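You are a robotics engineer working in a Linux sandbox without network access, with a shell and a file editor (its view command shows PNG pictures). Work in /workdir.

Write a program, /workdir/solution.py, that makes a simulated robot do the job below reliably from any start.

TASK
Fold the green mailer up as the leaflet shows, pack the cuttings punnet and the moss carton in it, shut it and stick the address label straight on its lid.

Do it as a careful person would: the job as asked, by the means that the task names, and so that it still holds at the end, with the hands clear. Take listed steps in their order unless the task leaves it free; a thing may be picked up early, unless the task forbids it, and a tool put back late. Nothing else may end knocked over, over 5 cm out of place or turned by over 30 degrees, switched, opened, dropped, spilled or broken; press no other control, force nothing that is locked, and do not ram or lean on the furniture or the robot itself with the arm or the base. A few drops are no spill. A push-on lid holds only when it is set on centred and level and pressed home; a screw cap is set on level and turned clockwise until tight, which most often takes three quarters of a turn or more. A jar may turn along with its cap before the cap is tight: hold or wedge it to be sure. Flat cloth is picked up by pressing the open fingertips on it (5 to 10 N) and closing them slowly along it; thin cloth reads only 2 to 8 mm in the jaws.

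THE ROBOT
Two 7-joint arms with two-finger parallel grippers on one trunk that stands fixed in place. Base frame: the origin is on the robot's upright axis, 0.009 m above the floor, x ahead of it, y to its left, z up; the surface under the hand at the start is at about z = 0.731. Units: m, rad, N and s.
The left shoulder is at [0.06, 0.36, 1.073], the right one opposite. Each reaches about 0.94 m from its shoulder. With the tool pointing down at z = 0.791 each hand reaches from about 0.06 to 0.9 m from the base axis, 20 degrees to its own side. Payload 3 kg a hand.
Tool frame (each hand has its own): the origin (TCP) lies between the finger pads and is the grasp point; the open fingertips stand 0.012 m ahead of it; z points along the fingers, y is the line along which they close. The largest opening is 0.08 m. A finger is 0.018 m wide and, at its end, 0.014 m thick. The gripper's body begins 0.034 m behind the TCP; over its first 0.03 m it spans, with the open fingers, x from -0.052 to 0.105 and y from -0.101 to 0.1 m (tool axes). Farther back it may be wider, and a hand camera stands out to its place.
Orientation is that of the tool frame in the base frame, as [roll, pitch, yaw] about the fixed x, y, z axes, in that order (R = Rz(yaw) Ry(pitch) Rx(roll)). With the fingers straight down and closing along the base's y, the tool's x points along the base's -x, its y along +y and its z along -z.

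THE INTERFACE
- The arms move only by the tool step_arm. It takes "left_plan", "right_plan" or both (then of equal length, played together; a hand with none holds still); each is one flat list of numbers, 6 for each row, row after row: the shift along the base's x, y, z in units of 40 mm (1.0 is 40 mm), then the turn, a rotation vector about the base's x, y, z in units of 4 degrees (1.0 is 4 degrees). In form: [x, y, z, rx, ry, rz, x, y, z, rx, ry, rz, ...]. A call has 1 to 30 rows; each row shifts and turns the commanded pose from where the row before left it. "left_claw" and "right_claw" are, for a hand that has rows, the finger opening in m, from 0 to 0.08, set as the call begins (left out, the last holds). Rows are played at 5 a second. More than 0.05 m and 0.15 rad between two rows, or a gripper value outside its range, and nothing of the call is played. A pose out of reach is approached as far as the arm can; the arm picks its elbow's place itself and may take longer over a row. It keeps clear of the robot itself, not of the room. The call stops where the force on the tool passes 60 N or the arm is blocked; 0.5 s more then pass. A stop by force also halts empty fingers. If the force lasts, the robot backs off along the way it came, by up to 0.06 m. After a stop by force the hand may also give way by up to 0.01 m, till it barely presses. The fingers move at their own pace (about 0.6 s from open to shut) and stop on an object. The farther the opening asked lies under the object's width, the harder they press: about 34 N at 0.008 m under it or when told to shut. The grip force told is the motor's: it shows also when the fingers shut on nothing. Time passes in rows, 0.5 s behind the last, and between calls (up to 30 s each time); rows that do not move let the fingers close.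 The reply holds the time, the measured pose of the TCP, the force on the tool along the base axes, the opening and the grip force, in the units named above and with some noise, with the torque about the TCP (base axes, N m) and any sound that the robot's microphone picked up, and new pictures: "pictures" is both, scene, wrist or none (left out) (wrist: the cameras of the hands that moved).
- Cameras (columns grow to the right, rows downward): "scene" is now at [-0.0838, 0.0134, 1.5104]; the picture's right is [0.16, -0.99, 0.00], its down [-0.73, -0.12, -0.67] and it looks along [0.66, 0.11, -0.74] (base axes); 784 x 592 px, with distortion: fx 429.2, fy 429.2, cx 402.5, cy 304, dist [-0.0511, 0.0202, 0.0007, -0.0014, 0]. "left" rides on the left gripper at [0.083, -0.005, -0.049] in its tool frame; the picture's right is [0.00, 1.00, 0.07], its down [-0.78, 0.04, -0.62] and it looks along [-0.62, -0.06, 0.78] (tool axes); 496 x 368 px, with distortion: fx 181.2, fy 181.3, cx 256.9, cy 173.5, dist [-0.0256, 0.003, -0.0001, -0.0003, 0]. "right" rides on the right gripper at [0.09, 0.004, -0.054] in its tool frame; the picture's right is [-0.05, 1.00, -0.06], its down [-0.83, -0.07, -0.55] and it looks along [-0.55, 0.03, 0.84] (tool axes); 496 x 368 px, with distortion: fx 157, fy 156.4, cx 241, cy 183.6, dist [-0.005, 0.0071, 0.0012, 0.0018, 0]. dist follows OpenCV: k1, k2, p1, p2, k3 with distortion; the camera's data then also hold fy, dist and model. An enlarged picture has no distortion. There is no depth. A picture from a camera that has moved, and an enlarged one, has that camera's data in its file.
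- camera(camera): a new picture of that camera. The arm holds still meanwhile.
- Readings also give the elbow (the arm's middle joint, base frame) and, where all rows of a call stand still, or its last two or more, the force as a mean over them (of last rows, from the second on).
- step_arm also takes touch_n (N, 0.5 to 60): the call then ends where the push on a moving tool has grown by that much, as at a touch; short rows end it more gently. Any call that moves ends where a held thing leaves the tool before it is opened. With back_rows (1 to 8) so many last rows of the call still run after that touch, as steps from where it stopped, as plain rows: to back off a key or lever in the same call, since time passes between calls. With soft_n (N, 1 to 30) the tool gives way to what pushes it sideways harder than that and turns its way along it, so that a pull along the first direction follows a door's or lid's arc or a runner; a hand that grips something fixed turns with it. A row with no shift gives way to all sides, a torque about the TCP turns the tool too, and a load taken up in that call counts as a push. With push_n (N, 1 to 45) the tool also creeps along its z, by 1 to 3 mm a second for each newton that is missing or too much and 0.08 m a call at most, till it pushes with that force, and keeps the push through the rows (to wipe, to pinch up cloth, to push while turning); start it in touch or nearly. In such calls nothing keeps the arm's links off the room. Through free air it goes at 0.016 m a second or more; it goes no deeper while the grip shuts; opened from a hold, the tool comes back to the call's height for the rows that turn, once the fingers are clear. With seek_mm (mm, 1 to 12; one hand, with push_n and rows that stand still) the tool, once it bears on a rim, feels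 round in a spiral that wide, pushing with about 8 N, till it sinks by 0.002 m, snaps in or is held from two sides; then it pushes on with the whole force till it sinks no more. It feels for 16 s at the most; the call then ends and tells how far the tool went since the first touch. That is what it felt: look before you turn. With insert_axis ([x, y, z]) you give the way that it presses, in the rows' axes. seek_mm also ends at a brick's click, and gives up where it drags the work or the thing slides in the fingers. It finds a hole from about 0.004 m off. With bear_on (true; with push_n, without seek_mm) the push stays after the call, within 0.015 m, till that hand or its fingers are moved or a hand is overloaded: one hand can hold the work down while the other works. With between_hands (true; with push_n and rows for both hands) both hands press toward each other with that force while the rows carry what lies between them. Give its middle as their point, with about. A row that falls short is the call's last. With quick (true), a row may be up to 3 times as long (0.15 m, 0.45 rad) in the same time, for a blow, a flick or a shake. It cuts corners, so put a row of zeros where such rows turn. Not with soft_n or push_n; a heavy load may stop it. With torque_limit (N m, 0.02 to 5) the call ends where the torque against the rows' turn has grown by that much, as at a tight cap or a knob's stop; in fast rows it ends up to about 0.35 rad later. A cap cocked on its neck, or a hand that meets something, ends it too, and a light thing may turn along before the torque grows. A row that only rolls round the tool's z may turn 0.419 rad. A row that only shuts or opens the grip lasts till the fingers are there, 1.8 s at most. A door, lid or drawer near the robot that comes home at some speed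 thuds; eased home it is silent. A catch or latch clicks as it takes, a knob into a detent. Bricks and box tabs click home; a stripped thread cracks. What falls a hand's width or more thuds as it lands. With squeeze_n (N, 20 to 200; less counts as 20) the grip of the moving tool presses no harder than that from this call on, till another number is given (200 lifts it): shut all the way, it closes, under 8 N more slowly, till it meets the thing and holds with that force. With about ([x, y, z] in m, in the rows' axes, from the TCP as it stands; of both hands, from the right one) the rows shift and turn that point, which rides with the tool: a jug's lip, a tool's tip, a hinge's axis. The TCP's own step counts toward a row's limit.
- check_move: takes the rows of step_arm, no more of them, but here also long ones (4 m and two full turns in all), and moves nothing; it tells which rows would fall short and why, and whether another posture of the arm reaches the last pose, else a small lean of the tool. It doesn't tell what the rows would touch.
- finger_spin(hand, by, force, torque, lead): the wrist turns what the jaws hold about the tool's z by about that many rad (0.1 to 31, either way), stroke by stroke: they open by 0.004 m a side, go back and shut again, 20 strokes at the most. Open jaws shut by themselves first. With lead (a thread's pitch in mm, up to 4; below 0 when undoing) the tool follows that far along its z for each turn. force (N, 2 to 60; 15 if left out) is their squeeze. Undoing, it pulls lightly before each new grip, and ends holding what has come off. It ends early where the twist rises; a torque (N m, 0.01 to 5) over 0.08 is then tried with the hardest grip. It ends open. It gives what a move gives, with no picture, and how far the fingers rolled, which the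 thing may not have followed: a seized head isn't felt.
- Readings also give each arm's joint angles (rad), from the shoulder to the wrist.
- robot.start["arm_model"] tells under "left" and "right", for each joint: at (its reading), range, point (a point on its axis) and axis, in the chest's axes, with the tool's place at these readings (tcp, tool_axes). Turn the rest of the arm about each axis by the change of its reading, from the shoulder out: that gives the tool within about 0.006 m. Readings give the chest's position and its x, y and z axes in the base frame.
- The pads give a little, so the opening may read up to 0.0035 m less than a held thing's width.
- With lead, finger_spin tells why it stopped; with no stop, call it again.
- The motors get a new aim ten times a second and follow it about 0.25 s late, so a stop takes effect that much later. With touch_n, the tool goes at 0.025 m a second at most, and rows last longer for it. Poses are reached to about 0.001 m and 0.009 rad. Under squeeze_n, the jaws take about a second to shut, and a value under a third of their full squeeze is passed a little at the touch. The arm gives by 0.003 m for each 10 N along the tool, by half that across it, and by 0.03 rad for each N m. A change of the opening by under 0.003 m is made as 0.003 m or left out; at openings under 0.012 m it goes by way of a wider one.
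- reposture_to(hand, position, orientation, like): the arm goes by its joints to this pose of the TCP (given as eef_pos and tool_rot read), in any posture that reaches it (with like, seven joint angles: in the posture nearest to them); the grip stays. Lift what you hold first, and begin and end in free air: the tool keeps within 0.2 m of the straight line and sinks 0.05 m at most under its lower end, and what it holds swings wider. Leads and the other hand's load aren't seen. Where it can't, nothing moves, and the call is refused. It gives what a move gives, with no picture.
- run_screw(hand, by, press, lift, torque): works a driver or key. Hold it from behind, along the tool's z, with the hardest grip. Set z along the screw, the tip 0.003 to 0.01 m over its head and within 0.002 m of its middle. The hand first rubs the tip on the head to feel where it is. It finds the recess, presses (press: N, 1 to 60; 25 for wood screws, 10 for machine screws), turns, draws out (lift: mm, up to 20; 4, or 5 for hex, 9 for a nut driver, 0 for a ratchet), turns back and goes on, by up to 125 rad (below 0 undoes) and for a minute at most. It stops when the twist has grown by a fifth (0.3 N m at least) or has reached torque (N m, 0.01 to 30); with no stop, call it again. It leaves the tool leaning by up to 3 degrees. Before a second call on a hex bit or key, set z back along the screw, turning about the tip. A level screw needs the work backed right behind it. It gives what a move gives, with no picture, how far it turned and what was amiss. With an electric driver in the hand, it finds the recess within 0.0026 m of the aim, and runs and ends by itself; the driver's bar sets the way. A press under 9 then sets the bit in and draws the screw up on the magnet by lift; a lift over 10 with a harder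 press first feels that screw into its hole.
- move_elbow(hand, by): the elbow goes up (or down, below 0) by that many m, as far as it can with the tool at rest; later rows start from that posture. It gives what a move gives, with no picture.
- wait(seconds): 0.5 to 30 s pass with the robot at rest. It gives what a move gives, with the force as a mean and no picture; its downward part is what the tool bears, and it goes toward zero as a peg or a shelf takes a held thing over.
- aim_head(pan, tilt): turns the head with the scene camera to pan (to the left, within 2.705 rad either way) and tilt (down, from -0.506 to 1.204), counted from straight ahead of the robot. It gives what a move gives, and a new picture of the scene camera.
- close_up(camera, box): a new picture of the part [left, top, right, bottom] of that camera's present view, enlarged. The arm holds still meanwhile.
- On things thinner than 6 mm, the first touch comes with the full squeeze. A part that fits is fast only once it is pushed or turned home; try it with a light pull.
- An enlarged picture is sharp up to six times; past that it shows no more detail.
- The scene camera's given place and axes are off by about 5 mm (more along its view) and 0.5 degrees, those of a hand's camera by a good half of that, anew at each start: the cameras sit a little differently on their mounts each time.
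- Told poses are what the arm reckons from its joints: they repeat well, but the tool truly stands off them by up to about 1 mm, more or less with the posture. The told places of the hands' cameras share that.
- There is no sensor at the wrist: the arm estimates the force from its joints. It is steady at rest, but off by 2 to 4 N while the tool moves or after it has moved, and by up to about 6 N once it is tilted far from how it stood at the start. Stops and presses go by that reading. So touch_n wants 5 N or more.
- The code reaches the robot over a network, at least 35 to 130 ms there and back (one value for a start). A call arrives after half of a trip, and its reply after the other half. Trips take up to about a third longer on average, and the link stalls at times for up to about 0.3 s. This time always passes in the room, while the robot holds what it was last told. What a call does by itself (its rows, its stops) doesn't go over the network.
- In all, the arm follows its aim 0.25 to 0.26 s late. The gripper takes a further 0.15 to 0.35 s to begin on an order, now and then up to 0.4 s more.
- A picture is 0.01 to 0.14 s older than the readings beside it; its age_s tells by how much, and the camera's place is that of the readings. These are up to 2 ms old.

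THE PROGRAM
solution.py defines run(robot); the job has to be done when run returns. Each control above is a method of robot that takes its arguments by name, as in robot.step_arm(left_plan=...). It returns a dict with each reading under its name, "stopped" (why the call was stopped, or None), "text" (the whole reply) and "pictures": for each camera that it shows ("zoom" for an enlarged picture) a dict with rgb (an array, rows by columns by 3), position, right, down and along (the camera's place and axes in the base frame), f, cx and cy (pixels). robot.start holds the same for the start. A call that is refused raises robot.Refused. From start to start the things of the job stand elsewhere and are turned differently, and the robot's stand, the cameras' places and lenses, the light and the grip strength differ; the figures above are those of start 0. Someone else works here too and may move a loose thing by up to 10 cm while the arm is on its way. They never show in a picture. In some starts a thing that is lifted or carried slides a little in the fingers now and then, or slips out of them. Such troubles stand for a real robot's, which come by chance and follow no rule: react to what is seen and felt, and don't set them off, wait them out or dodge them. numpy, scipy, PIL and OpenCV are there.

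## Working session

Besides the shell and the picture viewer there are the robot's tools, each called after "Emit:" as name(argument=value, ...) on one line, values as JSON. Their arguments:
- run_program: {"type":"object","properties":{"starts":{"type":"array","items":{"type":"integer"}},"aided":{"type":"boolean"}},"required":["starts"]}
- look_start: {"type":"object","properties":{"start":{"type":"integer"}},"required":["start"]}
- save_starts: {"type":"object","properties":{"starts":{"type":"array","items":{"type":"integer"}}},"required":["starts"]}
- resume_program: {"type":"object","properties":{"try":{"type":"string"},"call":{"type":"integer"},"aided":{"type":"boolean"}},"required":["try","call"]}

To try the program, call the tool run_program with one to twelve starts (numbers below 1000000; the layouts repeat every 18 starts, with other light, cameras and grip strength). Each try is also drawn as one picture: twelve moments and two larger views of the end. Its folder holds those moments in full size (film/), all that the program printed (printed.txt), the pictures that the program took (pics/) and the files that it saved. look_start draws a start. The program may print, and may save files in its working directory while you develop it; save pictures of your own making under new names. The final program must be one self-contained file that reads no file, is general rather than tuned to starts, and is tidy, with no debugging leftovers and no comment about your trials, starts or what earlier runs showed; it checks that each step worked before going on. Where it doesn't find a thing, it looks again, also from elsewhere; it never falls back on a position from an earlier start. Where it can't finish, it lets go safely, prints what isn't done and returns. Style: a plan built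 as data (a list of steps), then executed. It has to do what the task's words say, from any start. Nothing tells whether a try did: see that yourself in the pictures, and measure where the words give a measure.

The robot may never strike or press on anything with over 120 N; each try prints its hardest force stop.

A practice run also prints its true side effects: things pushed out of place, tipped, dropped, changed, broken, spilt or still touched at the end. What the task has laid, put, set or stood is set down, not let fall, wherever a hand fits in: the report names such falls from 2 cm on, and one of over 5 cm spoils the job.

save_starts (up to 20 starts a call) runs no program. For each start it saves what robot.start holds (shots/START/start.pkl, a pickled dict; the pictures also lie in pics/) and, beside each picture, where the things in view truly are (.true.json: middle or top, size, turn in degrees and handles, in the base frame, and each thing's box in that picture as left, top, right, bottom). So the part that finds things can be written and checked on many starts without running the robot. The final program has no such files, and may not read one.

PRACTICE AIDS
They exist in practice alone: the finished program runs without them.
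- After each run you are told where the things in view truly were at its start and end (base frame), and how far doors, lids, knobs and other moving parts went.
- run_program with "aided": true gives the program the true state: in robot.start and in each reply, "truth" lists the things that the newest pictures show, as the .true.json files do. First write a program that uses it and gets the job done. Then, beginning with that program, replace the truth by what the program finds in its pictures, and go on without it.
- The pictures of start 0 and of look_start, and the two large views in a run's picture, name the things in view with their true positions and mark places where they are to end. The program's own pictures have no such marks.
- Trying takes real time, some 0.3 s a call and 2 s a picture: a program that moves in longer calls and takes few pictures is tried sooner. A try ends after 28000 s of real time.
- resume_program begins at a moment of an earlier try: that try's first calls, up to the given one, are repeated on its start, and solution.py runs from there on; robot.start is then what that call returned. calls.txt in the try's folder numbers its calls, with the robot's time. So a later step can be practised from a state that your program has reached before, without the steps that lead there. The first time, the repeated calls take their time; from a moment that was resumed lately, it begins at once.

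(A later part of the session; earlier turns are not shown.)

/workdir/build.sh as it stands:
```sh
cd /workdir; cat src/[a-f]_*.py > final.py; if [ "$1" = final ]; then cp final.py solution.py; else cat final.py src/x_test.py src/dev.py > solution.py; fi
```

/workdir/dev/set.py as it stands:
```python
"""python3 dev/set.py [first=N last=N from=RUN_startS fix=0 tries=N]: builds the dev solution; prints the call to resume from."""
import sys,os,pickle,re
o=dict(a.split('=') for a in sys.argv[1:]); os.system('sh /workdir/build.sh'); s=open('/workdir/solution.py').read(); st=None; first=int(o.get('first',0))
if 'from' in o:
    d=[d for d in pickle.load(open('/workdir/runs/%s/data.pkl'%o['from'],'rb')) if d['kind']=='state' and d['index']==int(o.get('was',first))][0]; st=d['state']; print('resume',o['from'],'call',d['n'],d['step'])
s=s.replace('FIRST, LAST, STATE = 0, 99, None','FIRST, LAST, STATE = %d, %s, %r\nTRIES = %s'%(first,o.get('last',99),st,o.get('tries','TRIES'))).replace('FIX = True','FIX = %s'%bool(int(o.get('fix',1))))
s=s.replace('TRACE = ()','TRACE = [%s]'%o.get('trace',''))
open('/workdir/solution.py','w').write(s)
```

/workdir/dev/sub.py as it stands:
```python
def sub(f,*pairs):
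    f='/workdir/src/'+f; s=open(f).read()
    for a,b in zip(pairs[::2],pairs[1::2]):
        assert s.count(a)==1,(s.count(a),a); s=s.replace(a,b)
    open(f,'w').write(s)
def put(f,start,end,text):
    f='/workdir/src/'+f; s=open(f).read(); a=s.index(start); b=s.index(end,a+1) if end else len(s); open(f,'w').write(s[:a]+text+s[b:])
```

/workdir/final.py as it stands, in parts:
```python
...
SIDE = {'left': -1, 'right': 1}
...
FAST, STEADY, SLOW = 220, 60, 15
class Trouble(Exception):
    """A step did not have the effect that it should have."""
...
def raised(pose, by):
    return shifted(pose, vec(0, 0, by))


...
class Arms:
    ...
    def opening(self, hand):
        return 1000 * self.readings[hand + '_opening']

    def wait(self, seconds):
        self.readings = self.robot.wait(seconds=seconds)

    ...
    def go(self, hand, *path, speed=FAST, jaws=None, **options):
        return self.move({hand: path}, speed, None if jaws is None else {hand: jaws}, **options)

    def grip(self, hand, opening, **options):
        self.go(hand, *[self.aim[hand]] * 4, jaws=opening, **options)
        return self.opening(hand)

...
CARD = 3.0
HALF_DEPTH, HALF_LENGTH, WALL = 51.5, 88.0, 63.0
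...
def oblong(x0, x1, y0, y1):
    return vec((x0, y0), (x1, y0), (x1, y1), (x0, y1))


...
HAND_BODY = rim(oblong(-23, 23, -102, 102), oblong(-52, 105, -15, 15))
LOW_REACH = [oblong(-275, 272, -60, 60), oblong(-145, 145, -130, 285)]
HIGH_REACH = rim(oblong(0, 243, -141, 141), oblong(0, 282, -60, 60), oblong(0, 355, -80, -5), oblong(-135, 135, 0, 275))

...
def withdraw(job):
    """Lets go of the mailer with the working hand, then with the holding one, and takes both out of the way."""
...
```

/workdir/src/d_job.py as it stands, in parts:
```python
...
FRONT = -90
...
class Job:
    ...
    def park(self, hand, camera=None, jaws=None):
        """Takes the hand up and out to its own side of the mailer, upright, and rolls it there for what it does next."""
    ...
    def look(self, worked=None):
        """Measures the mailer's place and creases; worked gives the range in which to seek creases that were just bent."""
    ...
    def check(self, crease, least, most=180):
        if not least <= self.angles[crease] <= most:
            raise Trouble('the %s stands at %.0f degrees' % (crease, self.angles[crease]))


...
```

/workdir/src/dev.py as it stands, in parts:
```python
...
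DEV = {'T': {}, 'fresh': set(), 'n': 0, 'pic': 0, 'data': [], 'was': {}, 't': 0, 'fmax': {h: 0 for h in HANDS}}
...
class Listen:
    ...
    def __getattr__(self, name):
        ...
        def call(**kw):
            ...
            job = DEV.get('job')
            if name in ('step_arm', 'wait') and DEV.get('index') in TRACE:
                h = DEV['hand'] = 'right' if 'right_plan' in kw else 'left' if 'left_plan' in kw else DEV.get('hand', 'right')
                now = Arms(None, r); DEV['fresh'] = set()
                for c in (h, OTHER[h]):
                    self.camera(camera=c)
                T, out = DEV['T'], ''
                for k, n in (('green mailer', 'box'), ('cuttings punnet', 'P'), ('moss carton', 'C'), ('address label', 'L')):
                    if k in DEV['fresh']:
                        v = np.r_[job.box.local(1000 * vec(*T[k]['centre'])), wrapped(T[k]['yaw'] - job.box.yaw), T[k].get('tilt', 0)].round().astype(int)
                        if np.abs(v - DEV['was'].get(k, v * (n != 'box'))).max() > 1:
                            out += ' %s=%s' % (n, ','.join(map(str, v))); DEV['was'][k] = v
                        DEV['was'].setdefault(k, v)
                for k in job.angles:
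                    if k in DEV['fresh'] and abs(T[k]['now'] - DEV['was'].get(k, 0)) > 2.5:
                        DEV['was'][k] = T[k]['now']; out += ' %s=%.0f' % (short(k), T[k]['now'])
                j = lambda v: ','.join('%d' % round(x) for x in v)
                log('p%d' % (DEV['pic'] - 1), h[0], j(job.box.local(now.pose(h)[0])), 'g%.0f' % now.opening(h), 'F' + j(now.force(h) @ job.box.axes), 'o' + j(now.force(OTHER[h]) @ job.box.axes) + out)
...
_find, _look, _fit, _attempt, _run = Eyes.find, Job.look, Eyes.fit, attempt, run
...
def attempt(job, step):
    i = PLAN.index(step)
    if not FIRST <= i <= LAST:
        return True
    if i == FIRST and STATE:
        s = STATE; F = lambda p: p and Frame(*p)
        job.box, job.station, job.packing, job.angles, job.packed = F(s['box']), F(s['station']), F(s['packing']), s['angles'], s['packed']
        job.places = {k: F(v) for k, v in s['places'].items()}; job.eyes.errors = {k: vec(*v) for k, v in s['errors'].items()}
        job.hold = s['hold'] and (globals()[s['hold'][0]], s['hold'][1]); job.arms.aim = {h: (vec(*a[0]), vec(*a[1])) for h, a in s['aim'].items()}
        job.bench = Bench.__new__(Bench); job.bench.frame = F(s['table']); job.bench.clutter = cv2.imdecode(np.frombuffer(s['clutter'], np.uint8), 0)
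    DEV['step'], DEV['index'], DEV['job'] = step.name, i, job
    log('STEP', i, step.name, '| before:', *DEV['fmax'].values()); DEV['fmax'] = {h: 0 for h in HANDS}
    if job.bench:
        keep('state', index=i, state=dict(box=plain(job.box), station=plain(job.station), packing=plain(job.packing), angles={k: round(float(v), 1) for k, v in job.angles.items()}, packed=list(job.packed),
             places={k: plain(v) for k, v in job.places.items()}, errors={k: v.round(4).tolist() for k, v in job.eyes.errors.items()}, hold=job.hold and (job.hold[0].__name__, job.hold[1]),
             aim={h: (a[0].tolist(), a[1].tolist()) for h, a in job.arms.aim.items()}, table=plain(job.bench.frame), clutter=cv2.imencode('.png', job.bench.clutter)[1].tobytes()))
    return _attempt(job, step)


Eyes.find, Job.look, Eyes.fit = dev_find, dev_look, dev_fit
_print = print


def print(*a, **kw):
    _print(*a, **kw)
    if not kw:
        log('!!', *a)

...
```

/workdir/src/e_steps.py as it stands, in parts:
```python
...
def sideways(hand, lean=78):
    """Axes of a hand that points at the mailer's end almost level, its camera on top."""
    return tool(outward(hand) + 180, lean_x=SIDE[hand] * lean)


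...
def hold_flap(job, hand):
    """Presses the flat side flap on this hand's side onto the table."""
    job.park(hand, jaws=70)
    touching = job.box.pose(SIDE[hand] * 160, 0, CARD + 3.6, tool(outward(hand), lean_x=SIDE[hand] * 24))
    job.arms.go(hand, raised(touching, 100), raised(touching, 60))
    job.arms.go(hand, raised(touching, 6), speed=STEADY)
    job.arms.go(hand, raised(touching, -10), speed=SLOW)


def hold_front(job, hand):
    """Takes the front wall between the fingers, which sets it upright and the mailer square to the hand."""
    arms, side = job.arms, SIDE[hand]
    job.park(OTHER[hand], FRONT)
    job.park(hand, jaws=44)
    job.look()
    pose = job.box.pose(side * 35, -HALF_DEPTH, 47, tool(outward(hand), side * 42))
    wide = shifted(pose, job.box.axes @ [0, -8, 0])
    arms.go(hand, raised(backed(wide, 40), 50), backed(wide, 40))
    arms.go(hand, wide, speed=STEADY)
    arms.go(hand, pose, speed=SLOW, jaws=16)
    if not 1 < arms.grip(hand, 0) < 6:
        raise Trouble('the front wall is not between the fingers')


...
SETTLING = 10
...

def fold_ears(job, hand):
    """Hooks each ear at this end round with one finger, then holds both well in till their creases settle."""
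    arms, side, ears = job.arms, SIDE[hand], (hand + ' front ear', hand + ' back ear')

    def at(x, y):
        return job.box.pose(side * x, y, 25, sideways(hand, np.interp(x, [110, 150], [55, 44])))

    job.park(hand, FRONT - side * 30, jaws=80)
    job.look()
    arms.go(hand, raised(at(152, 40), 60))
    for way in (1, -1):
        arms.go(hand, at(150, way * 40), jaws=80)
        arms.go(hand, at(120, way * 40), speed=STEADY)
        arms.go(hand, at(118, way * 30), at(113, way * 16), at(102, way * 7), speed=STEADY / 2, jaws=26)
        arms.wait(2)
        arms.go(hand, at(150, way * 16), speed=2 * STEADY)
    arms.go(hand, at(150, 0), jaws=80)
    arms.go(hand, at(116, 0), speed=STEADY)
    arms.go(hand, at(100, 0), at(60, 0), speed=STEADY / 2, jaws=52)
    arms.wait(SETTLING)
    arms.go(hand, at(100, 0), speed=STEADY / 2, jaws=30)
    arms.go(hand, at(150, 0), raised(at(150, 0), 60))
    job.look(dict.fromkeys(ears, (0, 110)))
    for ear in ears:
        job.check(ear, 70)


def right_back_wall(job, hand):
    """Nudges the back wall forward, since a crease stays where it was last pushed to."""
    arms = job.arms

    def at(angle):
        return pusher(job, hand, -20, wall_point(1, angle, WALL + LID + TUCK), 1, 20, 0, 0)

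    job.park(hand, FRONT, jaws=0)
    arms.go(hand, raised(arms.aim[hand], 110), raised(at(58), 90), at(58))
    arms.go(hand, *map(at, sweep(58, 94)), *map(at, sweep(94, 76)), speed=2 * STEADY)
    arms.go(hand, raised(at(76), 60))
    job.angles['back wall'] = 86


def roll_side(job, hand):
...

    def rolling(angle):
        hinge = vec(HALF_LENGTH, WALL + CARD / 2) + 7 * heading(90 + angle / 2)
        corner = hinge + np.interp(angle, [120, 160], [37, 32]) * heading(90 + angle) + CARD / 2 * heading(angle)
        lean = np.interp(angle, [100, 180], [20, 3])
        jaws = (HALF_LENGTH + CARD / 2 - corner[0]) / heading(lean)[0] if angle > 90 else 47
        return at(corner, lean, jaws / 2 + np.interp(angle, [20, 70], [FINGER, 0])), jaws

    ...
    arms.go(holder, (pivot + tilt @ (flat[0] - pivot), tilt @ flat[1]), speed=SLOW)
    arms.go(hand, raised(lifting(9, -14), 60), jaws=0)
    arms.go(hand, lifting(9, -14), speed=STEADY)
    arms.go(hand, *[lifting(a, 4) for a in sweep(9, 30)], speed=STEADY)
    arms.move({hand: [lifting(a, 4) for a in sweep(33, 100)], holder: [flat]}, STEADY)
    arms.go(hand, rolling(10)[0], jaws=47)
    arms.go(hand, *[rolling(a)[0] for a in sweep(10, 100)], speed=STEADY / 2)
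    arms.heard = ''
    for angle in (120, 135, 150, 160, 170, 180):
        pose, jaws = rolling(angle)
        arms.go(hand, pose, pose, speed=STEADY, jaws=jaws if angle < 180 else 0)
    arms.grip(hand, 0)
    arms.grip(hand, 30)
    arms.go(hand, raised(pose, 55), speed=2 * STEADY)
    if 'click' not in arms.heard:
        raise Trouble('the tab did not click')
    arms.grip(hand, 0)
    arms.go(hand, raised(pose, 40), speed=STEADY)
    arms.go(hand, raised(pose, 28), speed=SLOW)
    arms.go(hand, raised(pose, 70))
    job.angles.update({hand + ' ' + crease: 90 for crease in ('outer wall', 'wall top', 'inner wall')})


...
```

Emit:
resume_program(try="038_start2", call=182, aided=true)

```text
start 2: the program ran to its end; ended at 355 s after 94 calls; force stops 0; side effects: none; picture: runs/039_start2/film.png
truly, at the start (base frame, m): green mailer middle [0.566, 0.419, 0.751], turned -59.0 degrees; cuttings punnet middle [0.54, -0.066, 0.761], turned 41.0 degrees; green mailer inside top [0.57, 0.421, 0.753], turned -59.0 degrees; moss carton middle [0.483, 0.06, 0.759], turned 93.0 degrees; address label middle [0.593, 0.098, 0.825], turned -69.0 degrees; green mailer front wall middle [0.496, 0.377, 0.751], turned to 0.0 degrees (shut 90.0, open 0.0); green mailer left front ear middle [0.441, 0.469, 0.751], turned to -0.0 degrees (shut 90.0, open 0.0); green mailer left outer wall middle [0.505, 0.522, 0.751], turned to -0.0 degrees (shut 90.0, open 0.0); green mailer back wall middle [0.638, 0.462, 0.751], turned to -0.0 degrees (shut 90.0, open 0.0); green mailer left wall top middle [0.487, 0.552, 0.751], turned to -0.0 degrees (shut 90.0, open 0.0); green mailer left back ear middle [0.581, 0.553, 0.751], turned to 0.0 degrees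 (shut 90.0, open 0.0); green mailer right front ear middle [0.552, 0.285, 0.751], turned to -0.0 degrees (shut 90.0, open 0.0); green mailer right outer wall middle [0.628, 0.316, 0.751], turned to -0.0 degrees (shut 90.0, open 0.0); green mailer left inner wall middle [0.469, 0.581, 0.751], turned to -0.0 degrees (shut 90.0, open 0.0); label feeder middle [0.635, 0.114, 0.787], turned -69.0 degrees; green mailer right back ear middle [0.692, 0.369, 0.751], turned to 0.0 degrees (shut 90.0, open 0.0)
truly, at the end (base frame, m): green mailer middle [0.465, 0.415, 0.751], turned -72.0 degrees; cuttings punnet middle [0.54, -0.066, 0.761], turned 41.0 degrees; green mailer inside top [0.469, 0.417, 0.753], turned -72.0 degrees; moss carton middle [0.485, 0.041, 0.759], turned 89.0 degrees; address label middle [0.593, 0.098, 0.825], turned -69.0 degrees; green mailer tuck flap middle [0.531, 0.436, 0.941], turned to 0.9 degrees (shut 90.0, open 0.0); green mailer lid middle [0.525, 0.434, 0.864], turned to 0.5 degrees (shut 90.0, open 0.0); green mailer left lid wing middle [0.494, 0.53, 0.864], turned to 0.1 degrees (shut 90.0, open 0.0); green mailer right lid wing middle [0.555, 0.339, 0.864], turned to 0.2 degrees (shut 90.0, open 0.0); green mailer back wall middle [0.517, 0.432, 0.783], turned to 84.3 degrees (shut 90.0, open 0.0); green mailer front wall middle [0.413, 0.399, 0.783], turned to 84.9 degrees (shut 90.0, open 0.0); green mailer left back ear middle [0.488, 0.535, 0.781], turned to -9.2 degrees (shut 90.0, open 0.0); green mailer right back ear middle [0.529, 0.333, 0.783], turned to 54.5 degrees (shut 90.0, open 0.0); clear pane middle [0.627, -0.328, 0.804], turned -135.0 degrees; clear pane middle [0.605, -0.306, 0.804], turned -135.0 degrees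; green mailer left front ear middle [0.381, 0.501, 0.781], turned to -0.7 degrees (shut 90.0, open 0.0)
truly, parts that move: green mailer front wall turns from 90 (shut) to 0 (open) degrees: 0 at the start, 0 to 142.8 on the way, 84.9 at the end; green mailer left front ear turns from 90 (shut) to 0 (open) degrees: -0 at the start, -13.3 to -0 on the way, -0.7 at the end; green mailer left outer wall turns from 90 (shut) to 0 (open) degrees: -0 at the start, -0.1 to 2.2 on the way, 0 at the end; green mailer back wall turns from 90 (shut) to 0 (open) degrees: -0 at the start, -0 to 146.4 on the way, 84.3 at the end; green mailer left wall top turns from 90 (shut) to 0 (open) degrees: -0 at the start, -0.6 to 0.2 on the way, -0.3 at the end; green mailer left back ear turns from 90 (shut) to 0 (open) degrees: 0 at the start, -23.4 to 0.1 on the way, -9.2 at the end; green mailer right front ear turns from 90 (shut) to 0 (open) degrees: -0 at the start, -13.3 to 26.6 on the way, 13 at the end; green mailer right outer wall turns from 90 (shut) to 0 (open) degrees: -0 at the start, -8.2 to 1.4 on the way, 0 at the end
Could not fold the right ears in: the right front ear stands at 13 degrees
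Not done: fold the right ears in, fold the left ears in, set the back wall upright, roll the right wall in, roll the left wall in, fold the left wing, fold the right wing, draw the box near, fold the tuck flap, pack the punnet, pack the carton, shut the lid, set the box clear, stick the label on, press the label down.
```

```bash
cd /workdir; cat $(ls -d runs/* | tail -1)/log.txt | cut -c1-170;  python3 dev/set.py first=12 last=12 from=038_start1 tries=1 trace=12
```

```text
1 281s STEP 9 fold the right ears in | before: 0 0
4 282s p1 r 251,-10,149 g0 F-1,-2,0 o4,-2,34 box=1,0,2,0,0 fw=85 bw=75 lbe=-9
7 286s p3 r 249,0,150 g80 F-1,-1,-1 o4,-2,34
10 286s   look 005 0.76 d=-0.1,-0.2,-0.1 rbe=-6? 
13 290s p8 r 151,39,84 g80 F0,-4,0 o4,-3,34 P=473,12,11,121,0 rbe=-10
16 291s p10 r 149,39,24 g80 F0,-2,0 o4,-2,34
19 293s p12 r 119,39,25 g80 F0,-2,-1 o4,-2,34
22 295s p14 r 102,6,24 g26 F1,-1,-1 o3,-1,33 box=0,-2,2,-1,0 bw=93 rbe=71
25 298s p16 r 101,6,25 g26 F1,-1,-1 o3,-1,33
28 299s p18 r 149,14,24 g26 F-2,-2,-1 o2,-2,33 rbe=38
31 301s p20 r 148,-41,25 g80 F-1,-1,-1 o2,-2,33
34 302s p22 r 119,-41,25 g80 F0,-1,0 o2,-2,33
37 305s p24 r 105,-8,26 g26 F9,-7,2 o-1,3,30 box=-5,9,5,3,2 fw=109 rfe=26 row=-8 rwt=4
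40 308s p26 r 105,-8,26 g26 F9,-7,2 o-2,3,30
43 309s p28 r 149,-16,24 g25 F-2,-1,0 o0,3,31 box=-5,9,2,3,0 rfe=12 row=0 rwt=1
46 310s p30 r 149,-1,24 g80 F-1,-3,0 o-1,2,31
49 312s p32 r 115,0,25 g80 F0,-2,0 o-1,3,31 fw=85 rbe=47
52 315s p34 r 73,6,25 g53 F31,-1,4 o-16,1,26 box=-15,19,3,6,1 fw=106 rfe=20 rbe=93 row=-4
55 326s p36 r 73,6,25 g53 F31,-1,4 o-17,1,26
58 328s p38 r 99,-1,25 g30 F-3,-3,-1 o-11,1,28 box=-15,23,2,8,0 fw=85 rfe=13 rbe=54 row=0
61 329s p40 r 149,-1,84 g30 F-1,-1,-1 o-11,1,28
64 329s   look 042 0.67 d=0.1,-0.7,0.5 bw=84? rfe=13(83) rbe=54(1) 
64 329s !! Could not fold the right ears in: the right front ear stands at 13 degrees
67 332s p45 r 187,-51,119 g30 F-2,-1,-1 o-11,2,28 box=0,-1,2,1,0 P=483,-74,11,114,0 C=365,-95,9,162,0
70 334s p47 l -173,-11,47 g70 F1,1,0 o-2,-2,-1 box=2,-1,1,1,0
73 337s p49 r 249,-49,150 g30 F-2,-2,0 o1,1,1 L=343,25,75,4,0
76 342s p51 r 248,-1,149 g30 F-1,-2,0 o1,1,1
79 343s p53 l -249,-11,148 g70 F-1,1,-2 o-2,-1,0
82 344s p55 l -249,0,148 g70 F-1,0,-1 o-2,-1,0
85 346s p57 r 248,0,249 g30 F-1,0,-1 o0,0,-1
88 350s p59 r 827,-225,359 g80 F-2,-1,0 o-1,2,-1
91 351s p61 l -249,0,247 g70 F-1,1,0 o-1,0,0
94 355s p63 l -10,39,357 g80 F0,1,0 o-1,0,0
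94 355s !! Not done: fold the right ears in, fold the left ears in, set the back wall upright, roll the right wall in, roll the left wall in, fold the left wing, fold the
94 355s END
resume 038_start1 call 203 roll the right wall in
```

Emit:
resume_program(try="038_start1", call=203, aided=true)

```text
start 1: the program ran to its end; ended at 448 s after 115 calls; force stops 0; side effects: none; picture: runs/040_start1/film.png
truly, at the start (base frame, m): green mailer middle [0.487, 0.145, 0.736], turned -99.0 degrees; cuttings punnet middle [0.497, -0.423, 0.746], turned -39.0 degrees; green mailer inside top [0.491, 0.144, 0.738], turned -99.0 degrees; moss carton middle [0.371, -0.183, 0.743], turned 68.0 degrees; address label middle [0.491, -0.254, 0.81], turned -81.0 degrees; label feeder middle [0.536, -0.247, 0.772], turned -81.0 degrees; mailer leaflet middle [0.689, -0.357, 0.876], turned -103.0 degrees; light switch rocker middle [0.873, 0.11, 1.188], turned to 7.0 degrees (shut -7.0, open 7.0); green mailer right inner wall middle [0.457, -0.042, 0.736], turned to -0.0 degrees (shut 90.0, open 0.0); green mailer back wall middle [0.57, 0.131, 0.736], turned to -0.0 degrees (shut 90.0, open 0.0); green mailer left back ear middle [0.585, 0.238, 0.736], turned to 0.0 degrees (shut 90.0, open 0.0); green mailer lid middle [0.65, 0.118, 0.736], turned to -0.0 degrees (shut 90.0, open 0.0); green mailer left lid wing middle [0.666, 0.217, 0.736], turned to 0.0 degrees (shut 90.0, open 0.0); green mailer right wall top middle [0.463, -0.008, 0.736], turned to -0.0 degrees (shut 90.0, open 0.0); clear pane middle [0.295, -0.527, 0.793], turned -138.0 degrees; green mailer left outer wall middle [0.507, 0.263, 0.736], turned to -0.0 degrees (shut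 90.0, open 0.0)
truly, at the end (base frame, m): green mailer middle [0.485, 0.17, 0.736], turned -99.0 degrees; cuttings punnet middle [0.497, -0.423, 0.746], turned -39.0 degrees; green mailer inside top [0.489, 0.169, 0.738], turned -99.0 degrees; moss carton middle [0.353, -0.176, 0.743], turned 68.0 degrees; address label middle [0.491, -0.254, 0.81], turned -81.0 degrees; green mailer left lid wing middle [0.56, 0.259, 0.849], turned to 0.1 degrees (shut 90.0, open 0.0); green mailer tuck flap middle [0.55, 0.159, 0.926], turned to 0.7 degrees (shut 90.0, open 0.0); corner post middle [0.504, -0.581, 0.804], turned -102.0 degrees; mailer leaflet middle [0.689, -0.357, 0.876], turned -103.0 degrees; corner post middle [0.496, -0.618, 0.804], turned -102.0 degrees; corner post middle [0.488, -0.655, 0.804], turned -102.0 degrees; clear pane middle [0.349, -0.586, 0.793], turned -138.0 degrees; clear pane middle [0.323, -0.558, 0.793], turned -138.0 degrees; clear pane middle [0.374, -0.614, 0.793], turned -138.0 degrees; green mailer left inner wall middle [0.514, 0.356, 0.737], turned to 0.3 degrees (shut 90.0, open 0.0); green mailer lid middle [0.545, 0.16, 0.849], turned to 0.3 degrees (shut 90.0, open 0.0)
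truly, parts that move: light switch rocker turns from -7 (shut) to 7 (open) degrees: 7 at the start, 7 to 7 on the way, 7 at the end; green mailer right inner wall turns from 90 (shut) to 0 (open) degrees: -0 at the start, -0 to 65.4 on the way, 36.5 at the end; green mailer back wall turns from 90 (shut) to 0 (open) degrees: -0 at the start, -0 to 145.7 on the way, 85.2 at the end; green mailer left back ear turns from 90 (shut) to 0 (open) degrees: 0 at the start, -20.5 to 149.6 on the way, 88.7 at the end; green mailer lid turns from 90 (shut) to 0 (open) degrees: -0 at the start, -0.4 to 1.6 on the way, 0.3 at the end; green mailer left lid wing turns from 90 (shut) to 0 (open) degrees: 0 at the start, 0 to 0.1 on the way, 0.1 at the end; green mailer right wall top turns from 90 (shut) to 0 (open) degrees: -0 at the start, -0.4 to 98.4 on the way, 56.3 at the end; green mailer left outer wall turns from 90 (shut) to 0 (open) degrees: -0 at the start, -2 to 4.2 on the way, 0.7 at the end
Could not roll the right wall in: the tab did not click
Not done: roll the right wall in, roll the left wall in, fold the left wing, fold the right wing, draw the box near, fold the tuck flap, pack the punnet, pack the carton, shut the lid, set the box clear, stick the label on, press the label down.
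```

```bash
cd /workdir; cat $(ls -d runs/* | tail -1)/log.txt | cut -c1-170
```

```text
1 364s STEP 12 roll the right wall in | before: 0 0
4 365s p1 r 181,3,48 g70 F-1,2,1 o2,-2,0 box=2,-1,0,0,0 fw=72 bw=86 rfe=93 rbe=86
7 367s p3 r 250,3,150 g70 F0,1,-1 o1,-1,0
10 371s p5 r 251,0,150 g70 F0,1,0 o1,-1,0
13 373s p7 l -251,115,254 g0 F1,-1,2 o1,1,0
16 376s p9 l -252,-1,149 g44 F1,0,1 o0,2,1 lbe=89
19 376s   look 011 0.84 d=0.3,-0.9,-0.2 lfe=93? 
22 380s p14 l -63,-59,76 g44 F0,-3,1 o0,0,1 box=0,-1,0,0,0 P=583,103,10,60,0 C=361,-78,7,167,0 L=417,71,74,18,0
25 381s p16 l -36,-60,47 g44 F0,-2,1 o0,0,0
28 383s p18 l -37,-52,47 g16 F0,-2,0 o0,0,0 box=2,9,0,-2,0
31 385s p20 l -37,-52,48 g3 F1,-4,7 o0,0,0 box=-1,0,0,0,0 fw=90 bw=80
34 385s   look 022 0.74 d=0.8,-1.7,0.0 lbe=89(99) 
37 387s p25 l -39,-54,52 g3 F0,-3,6 o0,0,0 box=1,-2,7,0,4 P=585,103,10,60,0 C=363,-78,7,167,0 L=419,71,74,18,0 low=4
40 389s p27 r 242,-27,66 g0 F0,1,1 o0,-3,6
43 391s p29 r 242,-27,6 g0 F-1,2,2 o1,-3,6
46 393s p31 r 207,-27,44 g0 F2,3,3 o-4,-2,1 box=-3,-1,3,0,2 row=7 rwt=20 riw=15
49 399s p33 r 73,-19,101 g0 F2,3,1 o-3,-2,6 box=1,-2,0,0,0 low=1 rbe=91 row=90 rwt=24 riw=12
52 401s p35 r 118,-20,96 g46 F2,3,2 o-2,-2,4 row=86 rwt=14 riw=6
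55 405s p37 r 68,-20,58 g47 F0,2,5 o-2,-2,4 row=90 rwt=70 riw=22
58 407s p39 r 70,-20,46 g42 F0,2,4 o-2,-2,4 riw=44
61 409s p41 r 73,-19,40 g35 F0,3,4 o-3,-3,4 rwt=85
64 410s p43 r 77,-20,37 g26 F0,3,4 o-2,-3,4 bw=85 rwt=96 riw=50
67 412s p45 r 81,-20,35 g20 F1,4,2 o-3,-3,5 riw=60
70 413s p47 r 82,-20,36 g18 F-2,1,5 o-2,-3,5 riw=63
73 415s p49 r 83,-20,36 g17 F-5,1,5 o1,-3,5 rfe=89
76 417s p51 r 83,-20,36 g17 F-5,1,5 o1,-3,6 riw=65
79 419s p53 r 83,-20,36 g30 F-2,-1,2 o-1,-2,6 rwt=92 riw=59
82 420s p55 r 86,-20,87 g29 F0,1,0 o-1,-2,6 rbe=86 row=55 rwt=60 riw=38
82 420s !! Could not roll the right wall in: the tab did not click
85 422s p57 r 89,-19,134 g29 F0,2,1 o-1,-2,5 row=51 rwt=56
88 425s p59 l -35,-54,48 g30 F-1,-2,2 o1,2,1 fw=84
91 427s p61 l -65,-55,84 g30 F1,-2,0 o1,2,1
94 428s p63 r 252,-19,149 g29 F1,0,-1 o2,-2,0
97 432s p65 r 252,1,150 g29 F-1,0,1 o2,-2,0
100 434s p67 l -252,-54,151 g30 F2,-1,2 o0,0,1
103 436s p69 l -252,-1,150 g30 F-1,-1,-1 o0,0,0
106 438s p71 r 252,1,264 g29 F-1,2,0 o0,-2,0
109 442s p73 r 604,110,374 g80 F-1,0,0 o0,-2,1
112 444s p75 l -251,0,264 g30 F0,-1,2 o0,1,0
115 447s p77 l -270,-30,375 g80 F1,0,1 o1,-1,1
115 447s !! Not done: roll the right wall in, roll the left wall in, fold the left wing, fold the right wing, draw the box near, fold the tuck flap, pack the punnet, pack
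115 447s END
```

```bash
cd /workdir
for r in 025 026 027 028; do echo $r; grep -hE "^[0-9]+ (up|level|1[2-8][05]|rolled|g[0-9]+|open) |click" runs/${r}_start1/printed.txt | cut -c1-150 | head -16; done
```

```text
025
334 up (488, 148, 736, -97.0, 0) [-2, -3, 6] [1, 3, 2] low=1 rbe=91 riw=14 row=90 rwt=23
340 level (488, 148, 736, -97.0, 0) [-2, -2, 5] [2, 2, 5] riw=26 rwt=67
341 120 (488, 148, 736, -97.0, 0) [-1, -2, 5] [-1, 3, 4] riw=47 rwt=69
343 135 (488, 148, 736, -97.0, 0) [-2, -3, 4] [2, 2, 6] riw=56 rwt=75
345 150 (488, 148, 736, -97.0, 0) [-2, -3, 6] [1, 2, 5] bw=83 riw=62 rwt=85
347 160 (488, 148, 736, -97.0, 0) [-2, -3, 5] [1, 1, 4] riw=68 rwt=92
348 170 (488, 148, 736, -97.0, 0) [-1, -3, 5] [-1, 2, 5] bw=84
350 180 (489, 148, 736, -97.0, 0) [-1, -1, 5] [3, 2, 11] rfe=90 riw=110 rwt=70
026
394 up (489, 147, 737, -97.0, 0) [-3, -2, 1] [2, 2, 4] lbe=92 liw=13 low=91 lwt=26
400 level (488, 147, 737, -97.0, 0) [-2, 0, 3] [2, 3, 4] lwt=79
402 120 (488, 146, 736, -97.0, 0) [-2, -1, 6] [2, 2, 4] liw=20 lwt=92
403 135 (488, 147, 736, -97.0, 0) [-2, -2, 7] [2, 2, 4] liw=35
027
394 up (488, 146, 737, -97.0, 0) [-2, -2, 1] [1, 3, 4] lbe=92 liw=13 low=91 lwt=25
399 level (488, 147, 737, -97.0, 0) [-3, -4, 3] [1, 3, 3] lwt=79
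401 120 (488, 146, 737, -97.0, 0) [-3, -1, 5] [2, 4, 2] liw=19 lwt=93
403 135 (488, 146, 736, -97.0, 0) [-2, -2, 4] [4, 3, 2] liw=34
405 150 (488, 146, 736, -97.0, 0) [-3, -2, 6] [5, 4, 3] liw=52 lwt=96
408 160 (488, 146, 737, -97.0, 0) [-1, -1, 1] [1, 3, 2] lfe=94 liw=61 lwt=98 stopped in row 2 (left hand): the held thing left the tool; the commanded
410 170 (488, 147, 736, -97.0, 0) [1, 0, 5] [-2, 3, 1] bw=86 lfe=89 liw=65
412 180 (488, 147, 736, -97.0, 0) [1, 0, 11] [-2, 4, 1] liw=105 lwt=70
028
413 g9 16.8 28.1 (489, 147, 736, -97.0, 0) [4, -2, 18] [-4, 5, 1] liw=105 lwt=70
  > heard: click
415 g7 9.6 10.6 (488, 146, 736, -97.0, 0) [0, -2, 12] [0, 5, 2] bw=88 liw=100 lwt=80
417 g5 9.6 22.0 (488, 146, 736, -97.0, 0) [0, -2, 12] [0, 5, 2] 
418 g0 9.3 36.9 (488, 146, 736, -97.0, 0) [2, -2, 11] [0, 5, 3] 
426 open (488, 146, 736, -97.0, 0) [0, 0, 0] [0, 4, 3] liw=98
```

```bash
cd /workdir/dev && python3 - <<'E'
from sub import *
put('e_steps.py','def fold_ears','def right_back_wall','''def fold_ears(job, hand):
    """Pushes each ear at this end round, low down so that its wall stays up, then holds both in till they settle."""
    arms, side, ears = job.arms, SIDE[hand], (hand + ' front ear', hand + ' back ear')
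    arc = (128, 91, 13), (131, 66, 13), (127, 48, 13), (119, 37, 13), (109, 30, 20), (98, 25, 29), (86, 17, 38)

    def at(x, y, z):
        return job.box.pose(side * x, y, z, sideways(hand, np.interp(x, [86, 119], [55, 44])))

    job.park(hand, FRONT - side * 30, jaws=0)
    job.look()
    arms.go(hand, at(150, 20, 85))
    for way in (1, -1):
        arms.go(hand, at(144, way * 20, 30), at(144, way * 91, 18))
        arms.go(hand, *[at(x, way * y, z) for x, y, z in arc], speed=STEADY / 2)
        arms.wait(2)
        arms.go(hand, at(144, way * 17, 38), speed=2 * STEADY)
    arms.go(hand, *[at(144, 0, 18)] * 4, jaws=54)
    arms.go(hand, at(110, 0, 18), at(86, 0, 23), at(68, 0, 23), speed=STEADY / 2)
    arms.wait(SETTLING)
    arms.go(hand, at(100, 0, 23), speed=STEADY / 2)
    arms.go(hand, at(144, 0, 30), at(150, 0, 85))
    job.look(dict.fromkeys(ears, (0, 110)))
    for ear in ears:
        job.check(ear, 70)


''')
sub('e_steps.py',"""        lean = np.interp(angle, [100, 180], [20, 3])
""","""        lean = np.interp(angle, [100, 160], [20, 0]) + rock
""","def rolling(angle):","def rolling(angle, rock=0):",
"""    for angle in (120, 135, 150, 160, 170, 180):
        pose, jaws = rolling(angle)
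        arms.go(hand, pose, pose, speed=STEADY, jaws=jaws if angle < 180 else 0)
    arms.grip(hand, 0)
""","""    for angle in (120, 135, 150, 160):
        pose, jaws = rolling(angle)
        arms.go(hand, pose, pose, speed=STEADY, jaws=jaws)
    arms.grip(hand, 0)
    pose, _ = rolling(180)
    for _ in range(4):
        arms.go(hand, *[rolling(180, rock)[0] for rock in (3, 6, 9)], speed=SLOW)
        arms.go(hand, *[rolling(180, rock)[0] for rock in (6, 3, 0)], speed=SLOW)
        if 'click' in arms.heard:
            break
""","side * 35, -HALF_DEPTH","side * 42, -HALF_DEPTH","SIDE[hand] * 160, 0, CARD","SIDE[hand] * 166, 0, CARD","[120, 160], [37, 32]","[120, 160], [37, 33]")
sub('d_job.py',"LOW_REACH = [oblong(-275, 272, -60, 60), oblong(-145, 145, -130, 285)]","LOW_REACH = [oblong(-275, 272, -60, 60), oblong(0, 230, -60, 108), oblong(-145, 145, -130, 285)]",
"oblong(0, 243, -141, 141), oblong(0, 282, -60, 60)","oblong(0, 243, -141, 192), oblong(0, 288, -60, 60)")
sub('dev.py',"    return _attempt(job, step)\n","    return _attempt(job, step)\n\n\n_withdraw = withdraw\n\n\ndef withdraw(job):\n    was, DEV['index'] = DEV['index'], -1\n    _withdraw(job)\n    DEV['index'] = was\n")
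E
cd .. ; python3 dev/set.py first=12 last=13 from=038_start1 tries=1 trace=12,13
```

```text
resume 038_start1 call 203 roll the right wall inTraceback (most recent call last):
  File "<stdin>", line 47, in <module>
  File "/workdir/dev/sub.py", line 4, in sub
    assert s.count(a)==1,(s.count(a),a); s=s.replace(a,b)
           ^^^^^^^^^^^^^
AssertionError: (0, 'LOW_REACH = [oblong(-275, 272, -60, 60), oblong(-145, 145, -130, 285)]')
```

Emit:
resume_program(try="038_start1", call=203, aided=true)

```text
start 1: the program ran to its end; ended at 457 s after 133 calls; force stops 0; side effects: none; picture: runs/041_start1/film.png
truly, at the start (base frame, m): green mailer middle [0.487, 0.145, 0.736], turned -99.0 degrees; cuttings punnet middle [0.497, -0.423, 0.746], turned -39.0 degrees; green mailer inside top [0.491, 0.144, 0.738], turned -99.0 degrees; moss carton middle [0.371, -0.183, 0.743], turned 68.0 degrees; address label middle [0.491, -0.254, 0.81], turned -81.0 degrees; label feeder middle [0.536, -0.247, 0.772], turned -81.0 degrees; mailer leaflet middle [0.689, -0.357, 0.876], turned -103.0 degrees; light switch rocker middle [0.873, 0.11, 1.188], turned to 7.0 degrees (shut -7.0, open 7.0); green mailer right inner wall middle [0.457, -0.042, 0.736], turned to -0.0 degrees (shut 90.0, open 0.0); green mailer back wall middle [0.57, 0.131, 0.736], turned to -0.0 degrees (shut 90.0, open 0.0); green mailer left back ear middle [0.585, 0.238, 0.736], turned to 0.0 degrees (shut 90.0, open 0.0); green mailer lid middle [0.65, 0.118, 0.736], turned to -0.0 degrees (shut 90.0, open 0.0); green mailer left lid wing middle [0.666, 0.217, 0.736], turned to 0.0 degrees (shut 90.0, open 0.0); green mailer right wall top middle [0.463, -0.008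, 0.736], turned to -0.0 degrees (shut 90.0, open 0.0); clear pane middle [0.295, -0.527, 0.793], turned -138.0 degrees; green mailer left outer wall middle [0.507, 0.263, 0.736], turned to -0.0 degrees (shut 90.0, open 0.0)
truly, at the end (base frame, m): green mailer middle [0.485, 0.169, 0.736], turned -99.0 degrees; cuttings punnet middle [0.497, -0.423, 0.746], turned -39.0 degrees; green mailer inside top [0.489, 0.169, 0.738], turned -99.0 degrees; moss carton middle [0.353, -0.176, 0.743], turned 68.0 degrees; address label middle [0.491, -0.254, 0.81], turned -81.0 degrees; green mailer left lid wing middle [0.56, 0.259, 0.849], turned to 0.1 degrees (shut 90.0, open 0.0); green mailer tuck flap middle [0.55, 0.159, 0.926], turned to 0.7 degrees (shut 90.0, open 0.0); corner post middle [0.504, -0.581, 0.804], turned -102.0 degrees; mailer leaflet middle [0.689, -0.357, 0.876], turned -103.0 degrees; corner post middle [0.496, -0.618, 0.804], turned -102.0 degrees; corner post middle [0.488, -0.655, 0.804], turned -102.0 degrees; clear pane middle [0.349, -0.586, 0.793], turned -138.0 degrees; clear pane middle [0.323, -0.558, 0.793], turned -138.0 degrees; clear pane middle [0.374, -0.614, 0.793], turned -138.0 degrees; green mailer lid middle [0.544, 0.16, 0.849], turned to 0.3 degrees (shut 90.0, open 0.0); green mailer left inner wall middle [0.514, 0.356, 0.737], turned to 0.3 degrees (shut 90.0, open 0.0)
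truly, parts that move: light switch rocker turns from -7 (shut) to 7 (open) degrees: 7 at the start, 7 to 7 on the way, 7 at the end; green mailer right inner wall turns from 90 (shut) to 0 (open) degrees: -0 at the start, -0 to 118.5 on the way, 105.7 at the end; green mailer back wall turns from 90 (shut) to 0 (open) degrees: -0 at the start, -0 to 85.9 on the way, 85.4 at the end; green mailer left back ear turns from 90 (shut) to 0 (open) degrees: 0 at the start, 0 to 88.9 on the way, 88.7 at the end; green mailer lid turns from 90 (shut) to 0 (open) degrees: -0 at the start, -0 to 1.5 on the way, 0.3 at the end; green mailer left lid wing turns from 90 (shut) to 0 (open) degrees: 0 at the start, 0 to 0.1 on the way, 0.1 at the end; green mailer right wall top turns from 90 (shut) to 0 (open) degrees: -0 at the start, -0.3 to 95.5 on the way, 73.4 at the end; green mailer left outer wall turns from 90 (shut) to 0 (open) degrees: -0 at the start, -0 to 4.4 on the way, 0.7 at the end
Could not roll the right wall in: the tab did not click
Not done: roll the right wall in, roll the left wall in, fold the left wing, fold the right wing, draw the box near, fold the tuck flap, pack the punnet, pack the carton, shut the lid, set the box clear, stick the label on, press the label down.
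```

```bash
cd /workdir; cat $(ls -d runs/* | tail -1)/log.txt | sed 's/ [PCL]=[-0-9,]*//g' | cut -c1-150 | tail -n +8;  python3 dev/set.py first=9 last=13 from=038_start2 tries=1 trace=9
```

```text
22 380s p14 l -70,-60,77 g44 F0,-2,1 o1,0,1 box=0,-1,0,0,0
25 381s p16 l -44,-60,46 g44 F0,-2,0 o1,0,0
28 383s p18 l -43,-52,47 g16 F-1,-2,-1 o1,0,0 box=3,9,0,-2,0
31 385s p20 l -44,-52,48 g3 F1,-3,5 o0,0,1 box=0,-1,0,0,0 fw=90 bw=80
34 385s   look 022 0.75 d=1.3,-1.2,-0.4 lbe=89(98) 
37 387s p25 l -46,-52,52 g3 F1,-3,5 o0,0,1 box=1,-1,7,0,4 low=4
40 389s p27 r 241,-27,66 g0 F1,2,1 o0,-3,4
43 391s p29 r 241,-27,5 g0 F0,2,2 o0,-4,6
46 393s p31 r 207,-27,44 g0 F2,3,3 o-3,-2,1 box=-3,-2,3,0,2 row=9 rwt=19 riw=15
49 399s p33 r 73,-19,101 g0 F2,2,1 o-2,-3,6 box=0,0,0,0,0 low=1 rbe=91 row=90 rwt=24
52 401s p35 r 118,-20,96 g47 F2,3,1 o-2,-3,6 row=88 rwt=12 riw=4
55 405s p37 r 68,-20,57 g48 F-1,3,4 o-2,-3,6 row=90 rwt=70 riw=22
58 406s p39 r 70,-20,47 g42 F0,2,4 o-1,-2,6 rwt=76 riw=39
61 408s p41 r 73,-19,42 g34 F1,3,3 o-3,-3,5 rwt=82 riw=50
64 410s p43 r 77,-19,38 g26 F0,2,4 o-2,-3,5 bw=84 rwt=91 riw=55
67 412s p45 r 80,-20,35 g31 F-1,1,1 o-2,-3,5 rfe=89 rwt=96
70 414s p47 r 81,-19,36 g14 F5,0,3 o-5,-2,6 rwt=75 riw=95
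73 415s p49 r 84,-19,37 g11 F-1,1,14 o-3,-3,8 rwt=61 riw=118
76 417s p51 r 85,-19,36 g9 F2,0,8 o-1,-1,5 rwt=73 riw=107
79 418s p53 r 84,-19,37 g11 F-1,-3,14 o-2,-2,7 rwt=61 riw=118
82 420s p55 r 85,-19,36 g9 F4,-2,10 o-1,-1,6 rwt=73 riw=107
85 422s p57 r 84,-19,37 g11 F0,0,13 o-1,0,6 rwt=62 riw=118
88 423s p59 r 85,-19,36 g9 F3,0,11 o-1,0,6 rwt=74 riw=107
91 425s p61 r 84,-19,37 g11 F-3,1,12 o-2,-1,7 rwt=61 riw=118
94 426s p63 r 85,-19,36 g9 F3,-2,8 o-1,-1,6 rwt=73 riw=107
97 429s p65 r 86,-19,36 g30 F0,1,1 o-2,-1,6
100 431s p67 r 86,-20,86 g30 F1,0,0 o-2,-1,6
100 431s !! Could not roll the right wall in: the tab did not click
103 432s p69 r 86,-20,134 g30 F1,1,2 o-2,-2,6
106 435s p71 l -43,-52,48 g30 F0,-2,1 o1,1,2
109 437s p73 l -73,-53,84 g30 F0,-2,1 o0,0,2
112 439s p75 r 251,-19,150 g30 F-1,1,0 o1,-1,0
115 442s p77 r 250,0,149 g30 F0,2,1 o1,-2,0
118 444s p79 l -252,-52,150 g30 F1,-2,2 o-1,1,2
121 447s p81 l -252,-1,151 g30 F1,0,0 o-1,1,2
124 448s p83 r 250,0,264 g30 F0,0,0 o0,1,0
127 451s p85 r 602,106,375 g80 F-1,2,2 o2,0,0
130 454s p87 l -252,0,263 g30 F1,-1,1 o0,0,1
133 457s p89 l -270,-25,375 g80 F1,-1,0 o0,1,-1
133 457s !! Not done: roll the right wall in, roll the left wall in, fold the left wing, fold the right wing, draw the box near, fold the tuck flap, p
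133 457s END
resume 038_start2 call 182 fold the right ears in
```

```bash
cd /workdir/dev && python3 - <<'E'
from sub import *
put('e_steps.py',"    for angle in (120, 135, 150, 160):","    job.angles.update({hand + ' ' + crease",'''    for angle in (120, 135, 150):
        pose, jaws = rolling(angle)
        arms.go(hand, pose, pose, speed=STEADY, jaws=jaws)
    arms.go(hand, *[rolling(165)[0]] * 4, jaws=0)
    for _ in range(4):
        arms.go(hand, *[rolling(180, rock)[0] for rock in (4, 8, 4, 0)], speed=SLOW)
        if arms.opening(hand) < 11:
            break
    pose = arms.aim[hand]
    arms.grip(hand, 30)
    arms.go(hand, raised(pose, 55), speed=2 * STEADY)
    arms.grip(hand, 0)
    arms.go(hand, raised(pose, 42), speed=STEADY)
    arms.go(hand, raised(pose, 27), speed=SLOW)
    arms.go(hand, raised(pose, 70))
    if 'click' not in arms.heard:
        raise Trouble('the tab did not click')
''')
sub('e_steps.py',"    pose = arms.aim[hand]\n    arms.grip(hand, 30)","    pose, _ = rolling(180)\n    arms.grip(hand, 30)")
sub('c_bench.py',"LOW_REACH = [oblong(-275, 272, -60, 60), oblong(-145, 145, -130, 285)]","LOW_REACH = [oblong(-275, 272, -60, 60), oblong(0, 230, -60, 108), oblong(-145, 145, -130, 285)]",
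"oblong(0, 243, -141, 141), oblong(0, 282, -60, 60)","oblong(0, 243, -141, 192), oblong(0, 288, -60, 60)")
sub('dev.py',"    return _attempt(job, step)\n","    return _attempt(job, step)\n\n\n_withdraw = withdraw\n\n\ndef withdraw(job):\n    was, DEV['index'] = DEV['index'], -1\n    _withdraw(job)\n    DEV['index'] = was\n",
"                    if k in DEV['fresh']:\n                        v =","                    if k in DEV['fresh'] and (n == 'box' or DEV['index'] > 17):\n                        v =")
E
cd .. ; time python3 dev/dry.py all; python3 dev/set.py tries=1
```

```text
0 station 270,76,0 (753) pack +100 (690) 735s 344 calls
  tune the cameras: repl
  fold the right ears in: feeder(9,wrist)
1 station 220,76,0 (667) pack +0 (667) 722s 341 calls
  crease the front and back walls: near(0.01,side-/body)
  stick the label on: x142
2 station 245,64,2 (850) pack +165 (723) 741s 351 calls
  fold the right ears in: feeder(4,wrist)
  stick the label on: feeder(11,cam)
3 station 255,76,0 (715) pack +30 (688) 723s 341 calls
  stick the label on: x141
4 station 260,64,0 (881) pack +160 (769) 741s 353 calls
  make room at the carton: feeder(4,block)
  roll the right wall in: r(-0.005,2)
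  roll the left wall in: r(-0.335,2)
  fold the right wing: r(-0.274,2)
  draw the box near: r(-0.247,2)
  fold the tuck flap: r(-0.378,2)
  pack the punnet: r(-0.337,2)
  pack the carton: r(-0.272,2)
  shut the lid: r(-0.346,2)
  stick the label on: r(-0.546,2) near(-0.073,body/w6) reprr
5 station 240,76,0 (772) pack +105 (687) 745s 348 calls
  make room at the punnet: feeder(7,block) 14s cpu
  bring the mailer to the edge: repr
  tune the cameras: repl
  stick the label on: x162
6 station 240,84,-6 (747) pack +80 (688) 730s 345 calls
  fold the right ears in: feeder(-1,wrist)
  stick the label on: x142
7 station 255,76,0 (765) pack +90 (690) 708s 335 calls
  crease the front and back walls: near(0.0,side-/body)
  fold the right ears in: feeder(3,wrist)
8 station 240,76,0 (815) pack +155 (689) 746s 353 calls
  tune the cameras: repl
  stick the label on: x158
9 station 180,80,-2 (651) pack +0 (651) 750s 355 calls
  tune the cameras: repl
  crease the front and back walls: x136
  raise the front wall: x162
  pack the punnet: feeder(11,body)
  stick the label on: repl x117
10 station 255,96,-8 (735) pack +60 (687) 739s 352 calls
  crease the front and back walls: x169
  fold the right ears in: feeder(2,wrist)
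  roll the left wall in: near(0.002,side-/side+)
  fold the left wing: repl
  stick the label on: x147
11 station 285,76,0 (700) pack +15 (687) 723s 341 calls
  make room at the carton: feeder(11,body)
  tune the cameras: repr
  crease the front and back walls: near(0.011,side-/body)
  fold the right ears in: feeder(6,wrist)
  stick the label on: x151
12 station 180,72,0 (719) pack +35 (686) 727s 343 calls
  bring the mailer to the edge: feeder(6,body)
  tune the cameras: repl
  crease the front and back walls: x133
  raise the front wall: x159
  fold the right ears in: feeder(-1,wrist)
  pack the punnet: feeder(6,body)
  stick the label on: x147
13 station 235,76,0 (702) pack +20 (686) 704s 330 calls
  stick the label on: x153
14 station 250,100,-10 (803) pack +135 (688) 754s 361 calls
  make room at the carton: feeder(9,block)
  crease the front and back walls: x154
  fold the right ears in: feeder(3,wrist)
  stick the label on: x152
15 station 185,96,-10 (766) pack +85 (688) 724s 341 calls
  crease the front and back walls: x123
  raise the front wall: x148
  fold the right ears in: feeder(1,wrist)
  stick the label on: x124
16 station 230,76,0 (673) pack +0 (673) 728s 340 calls
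  make room at the punnet: feeder(8,cam)
  crease the front and back walls: near(0.007,side-/body)
  stick the label on: near(0.008,wrist/body)
17 station 220,76,0 (665) pack +0 (665) 721s 340 calls
  make room at the punnet: feeder(5,body)
  fold the right ears in: feeder(8,wrist)
  pack the punnet: wall(4,body)
  stick the label on: x149
real	1m20.764s
user	2m34.919s
sys	0m0.864s
```

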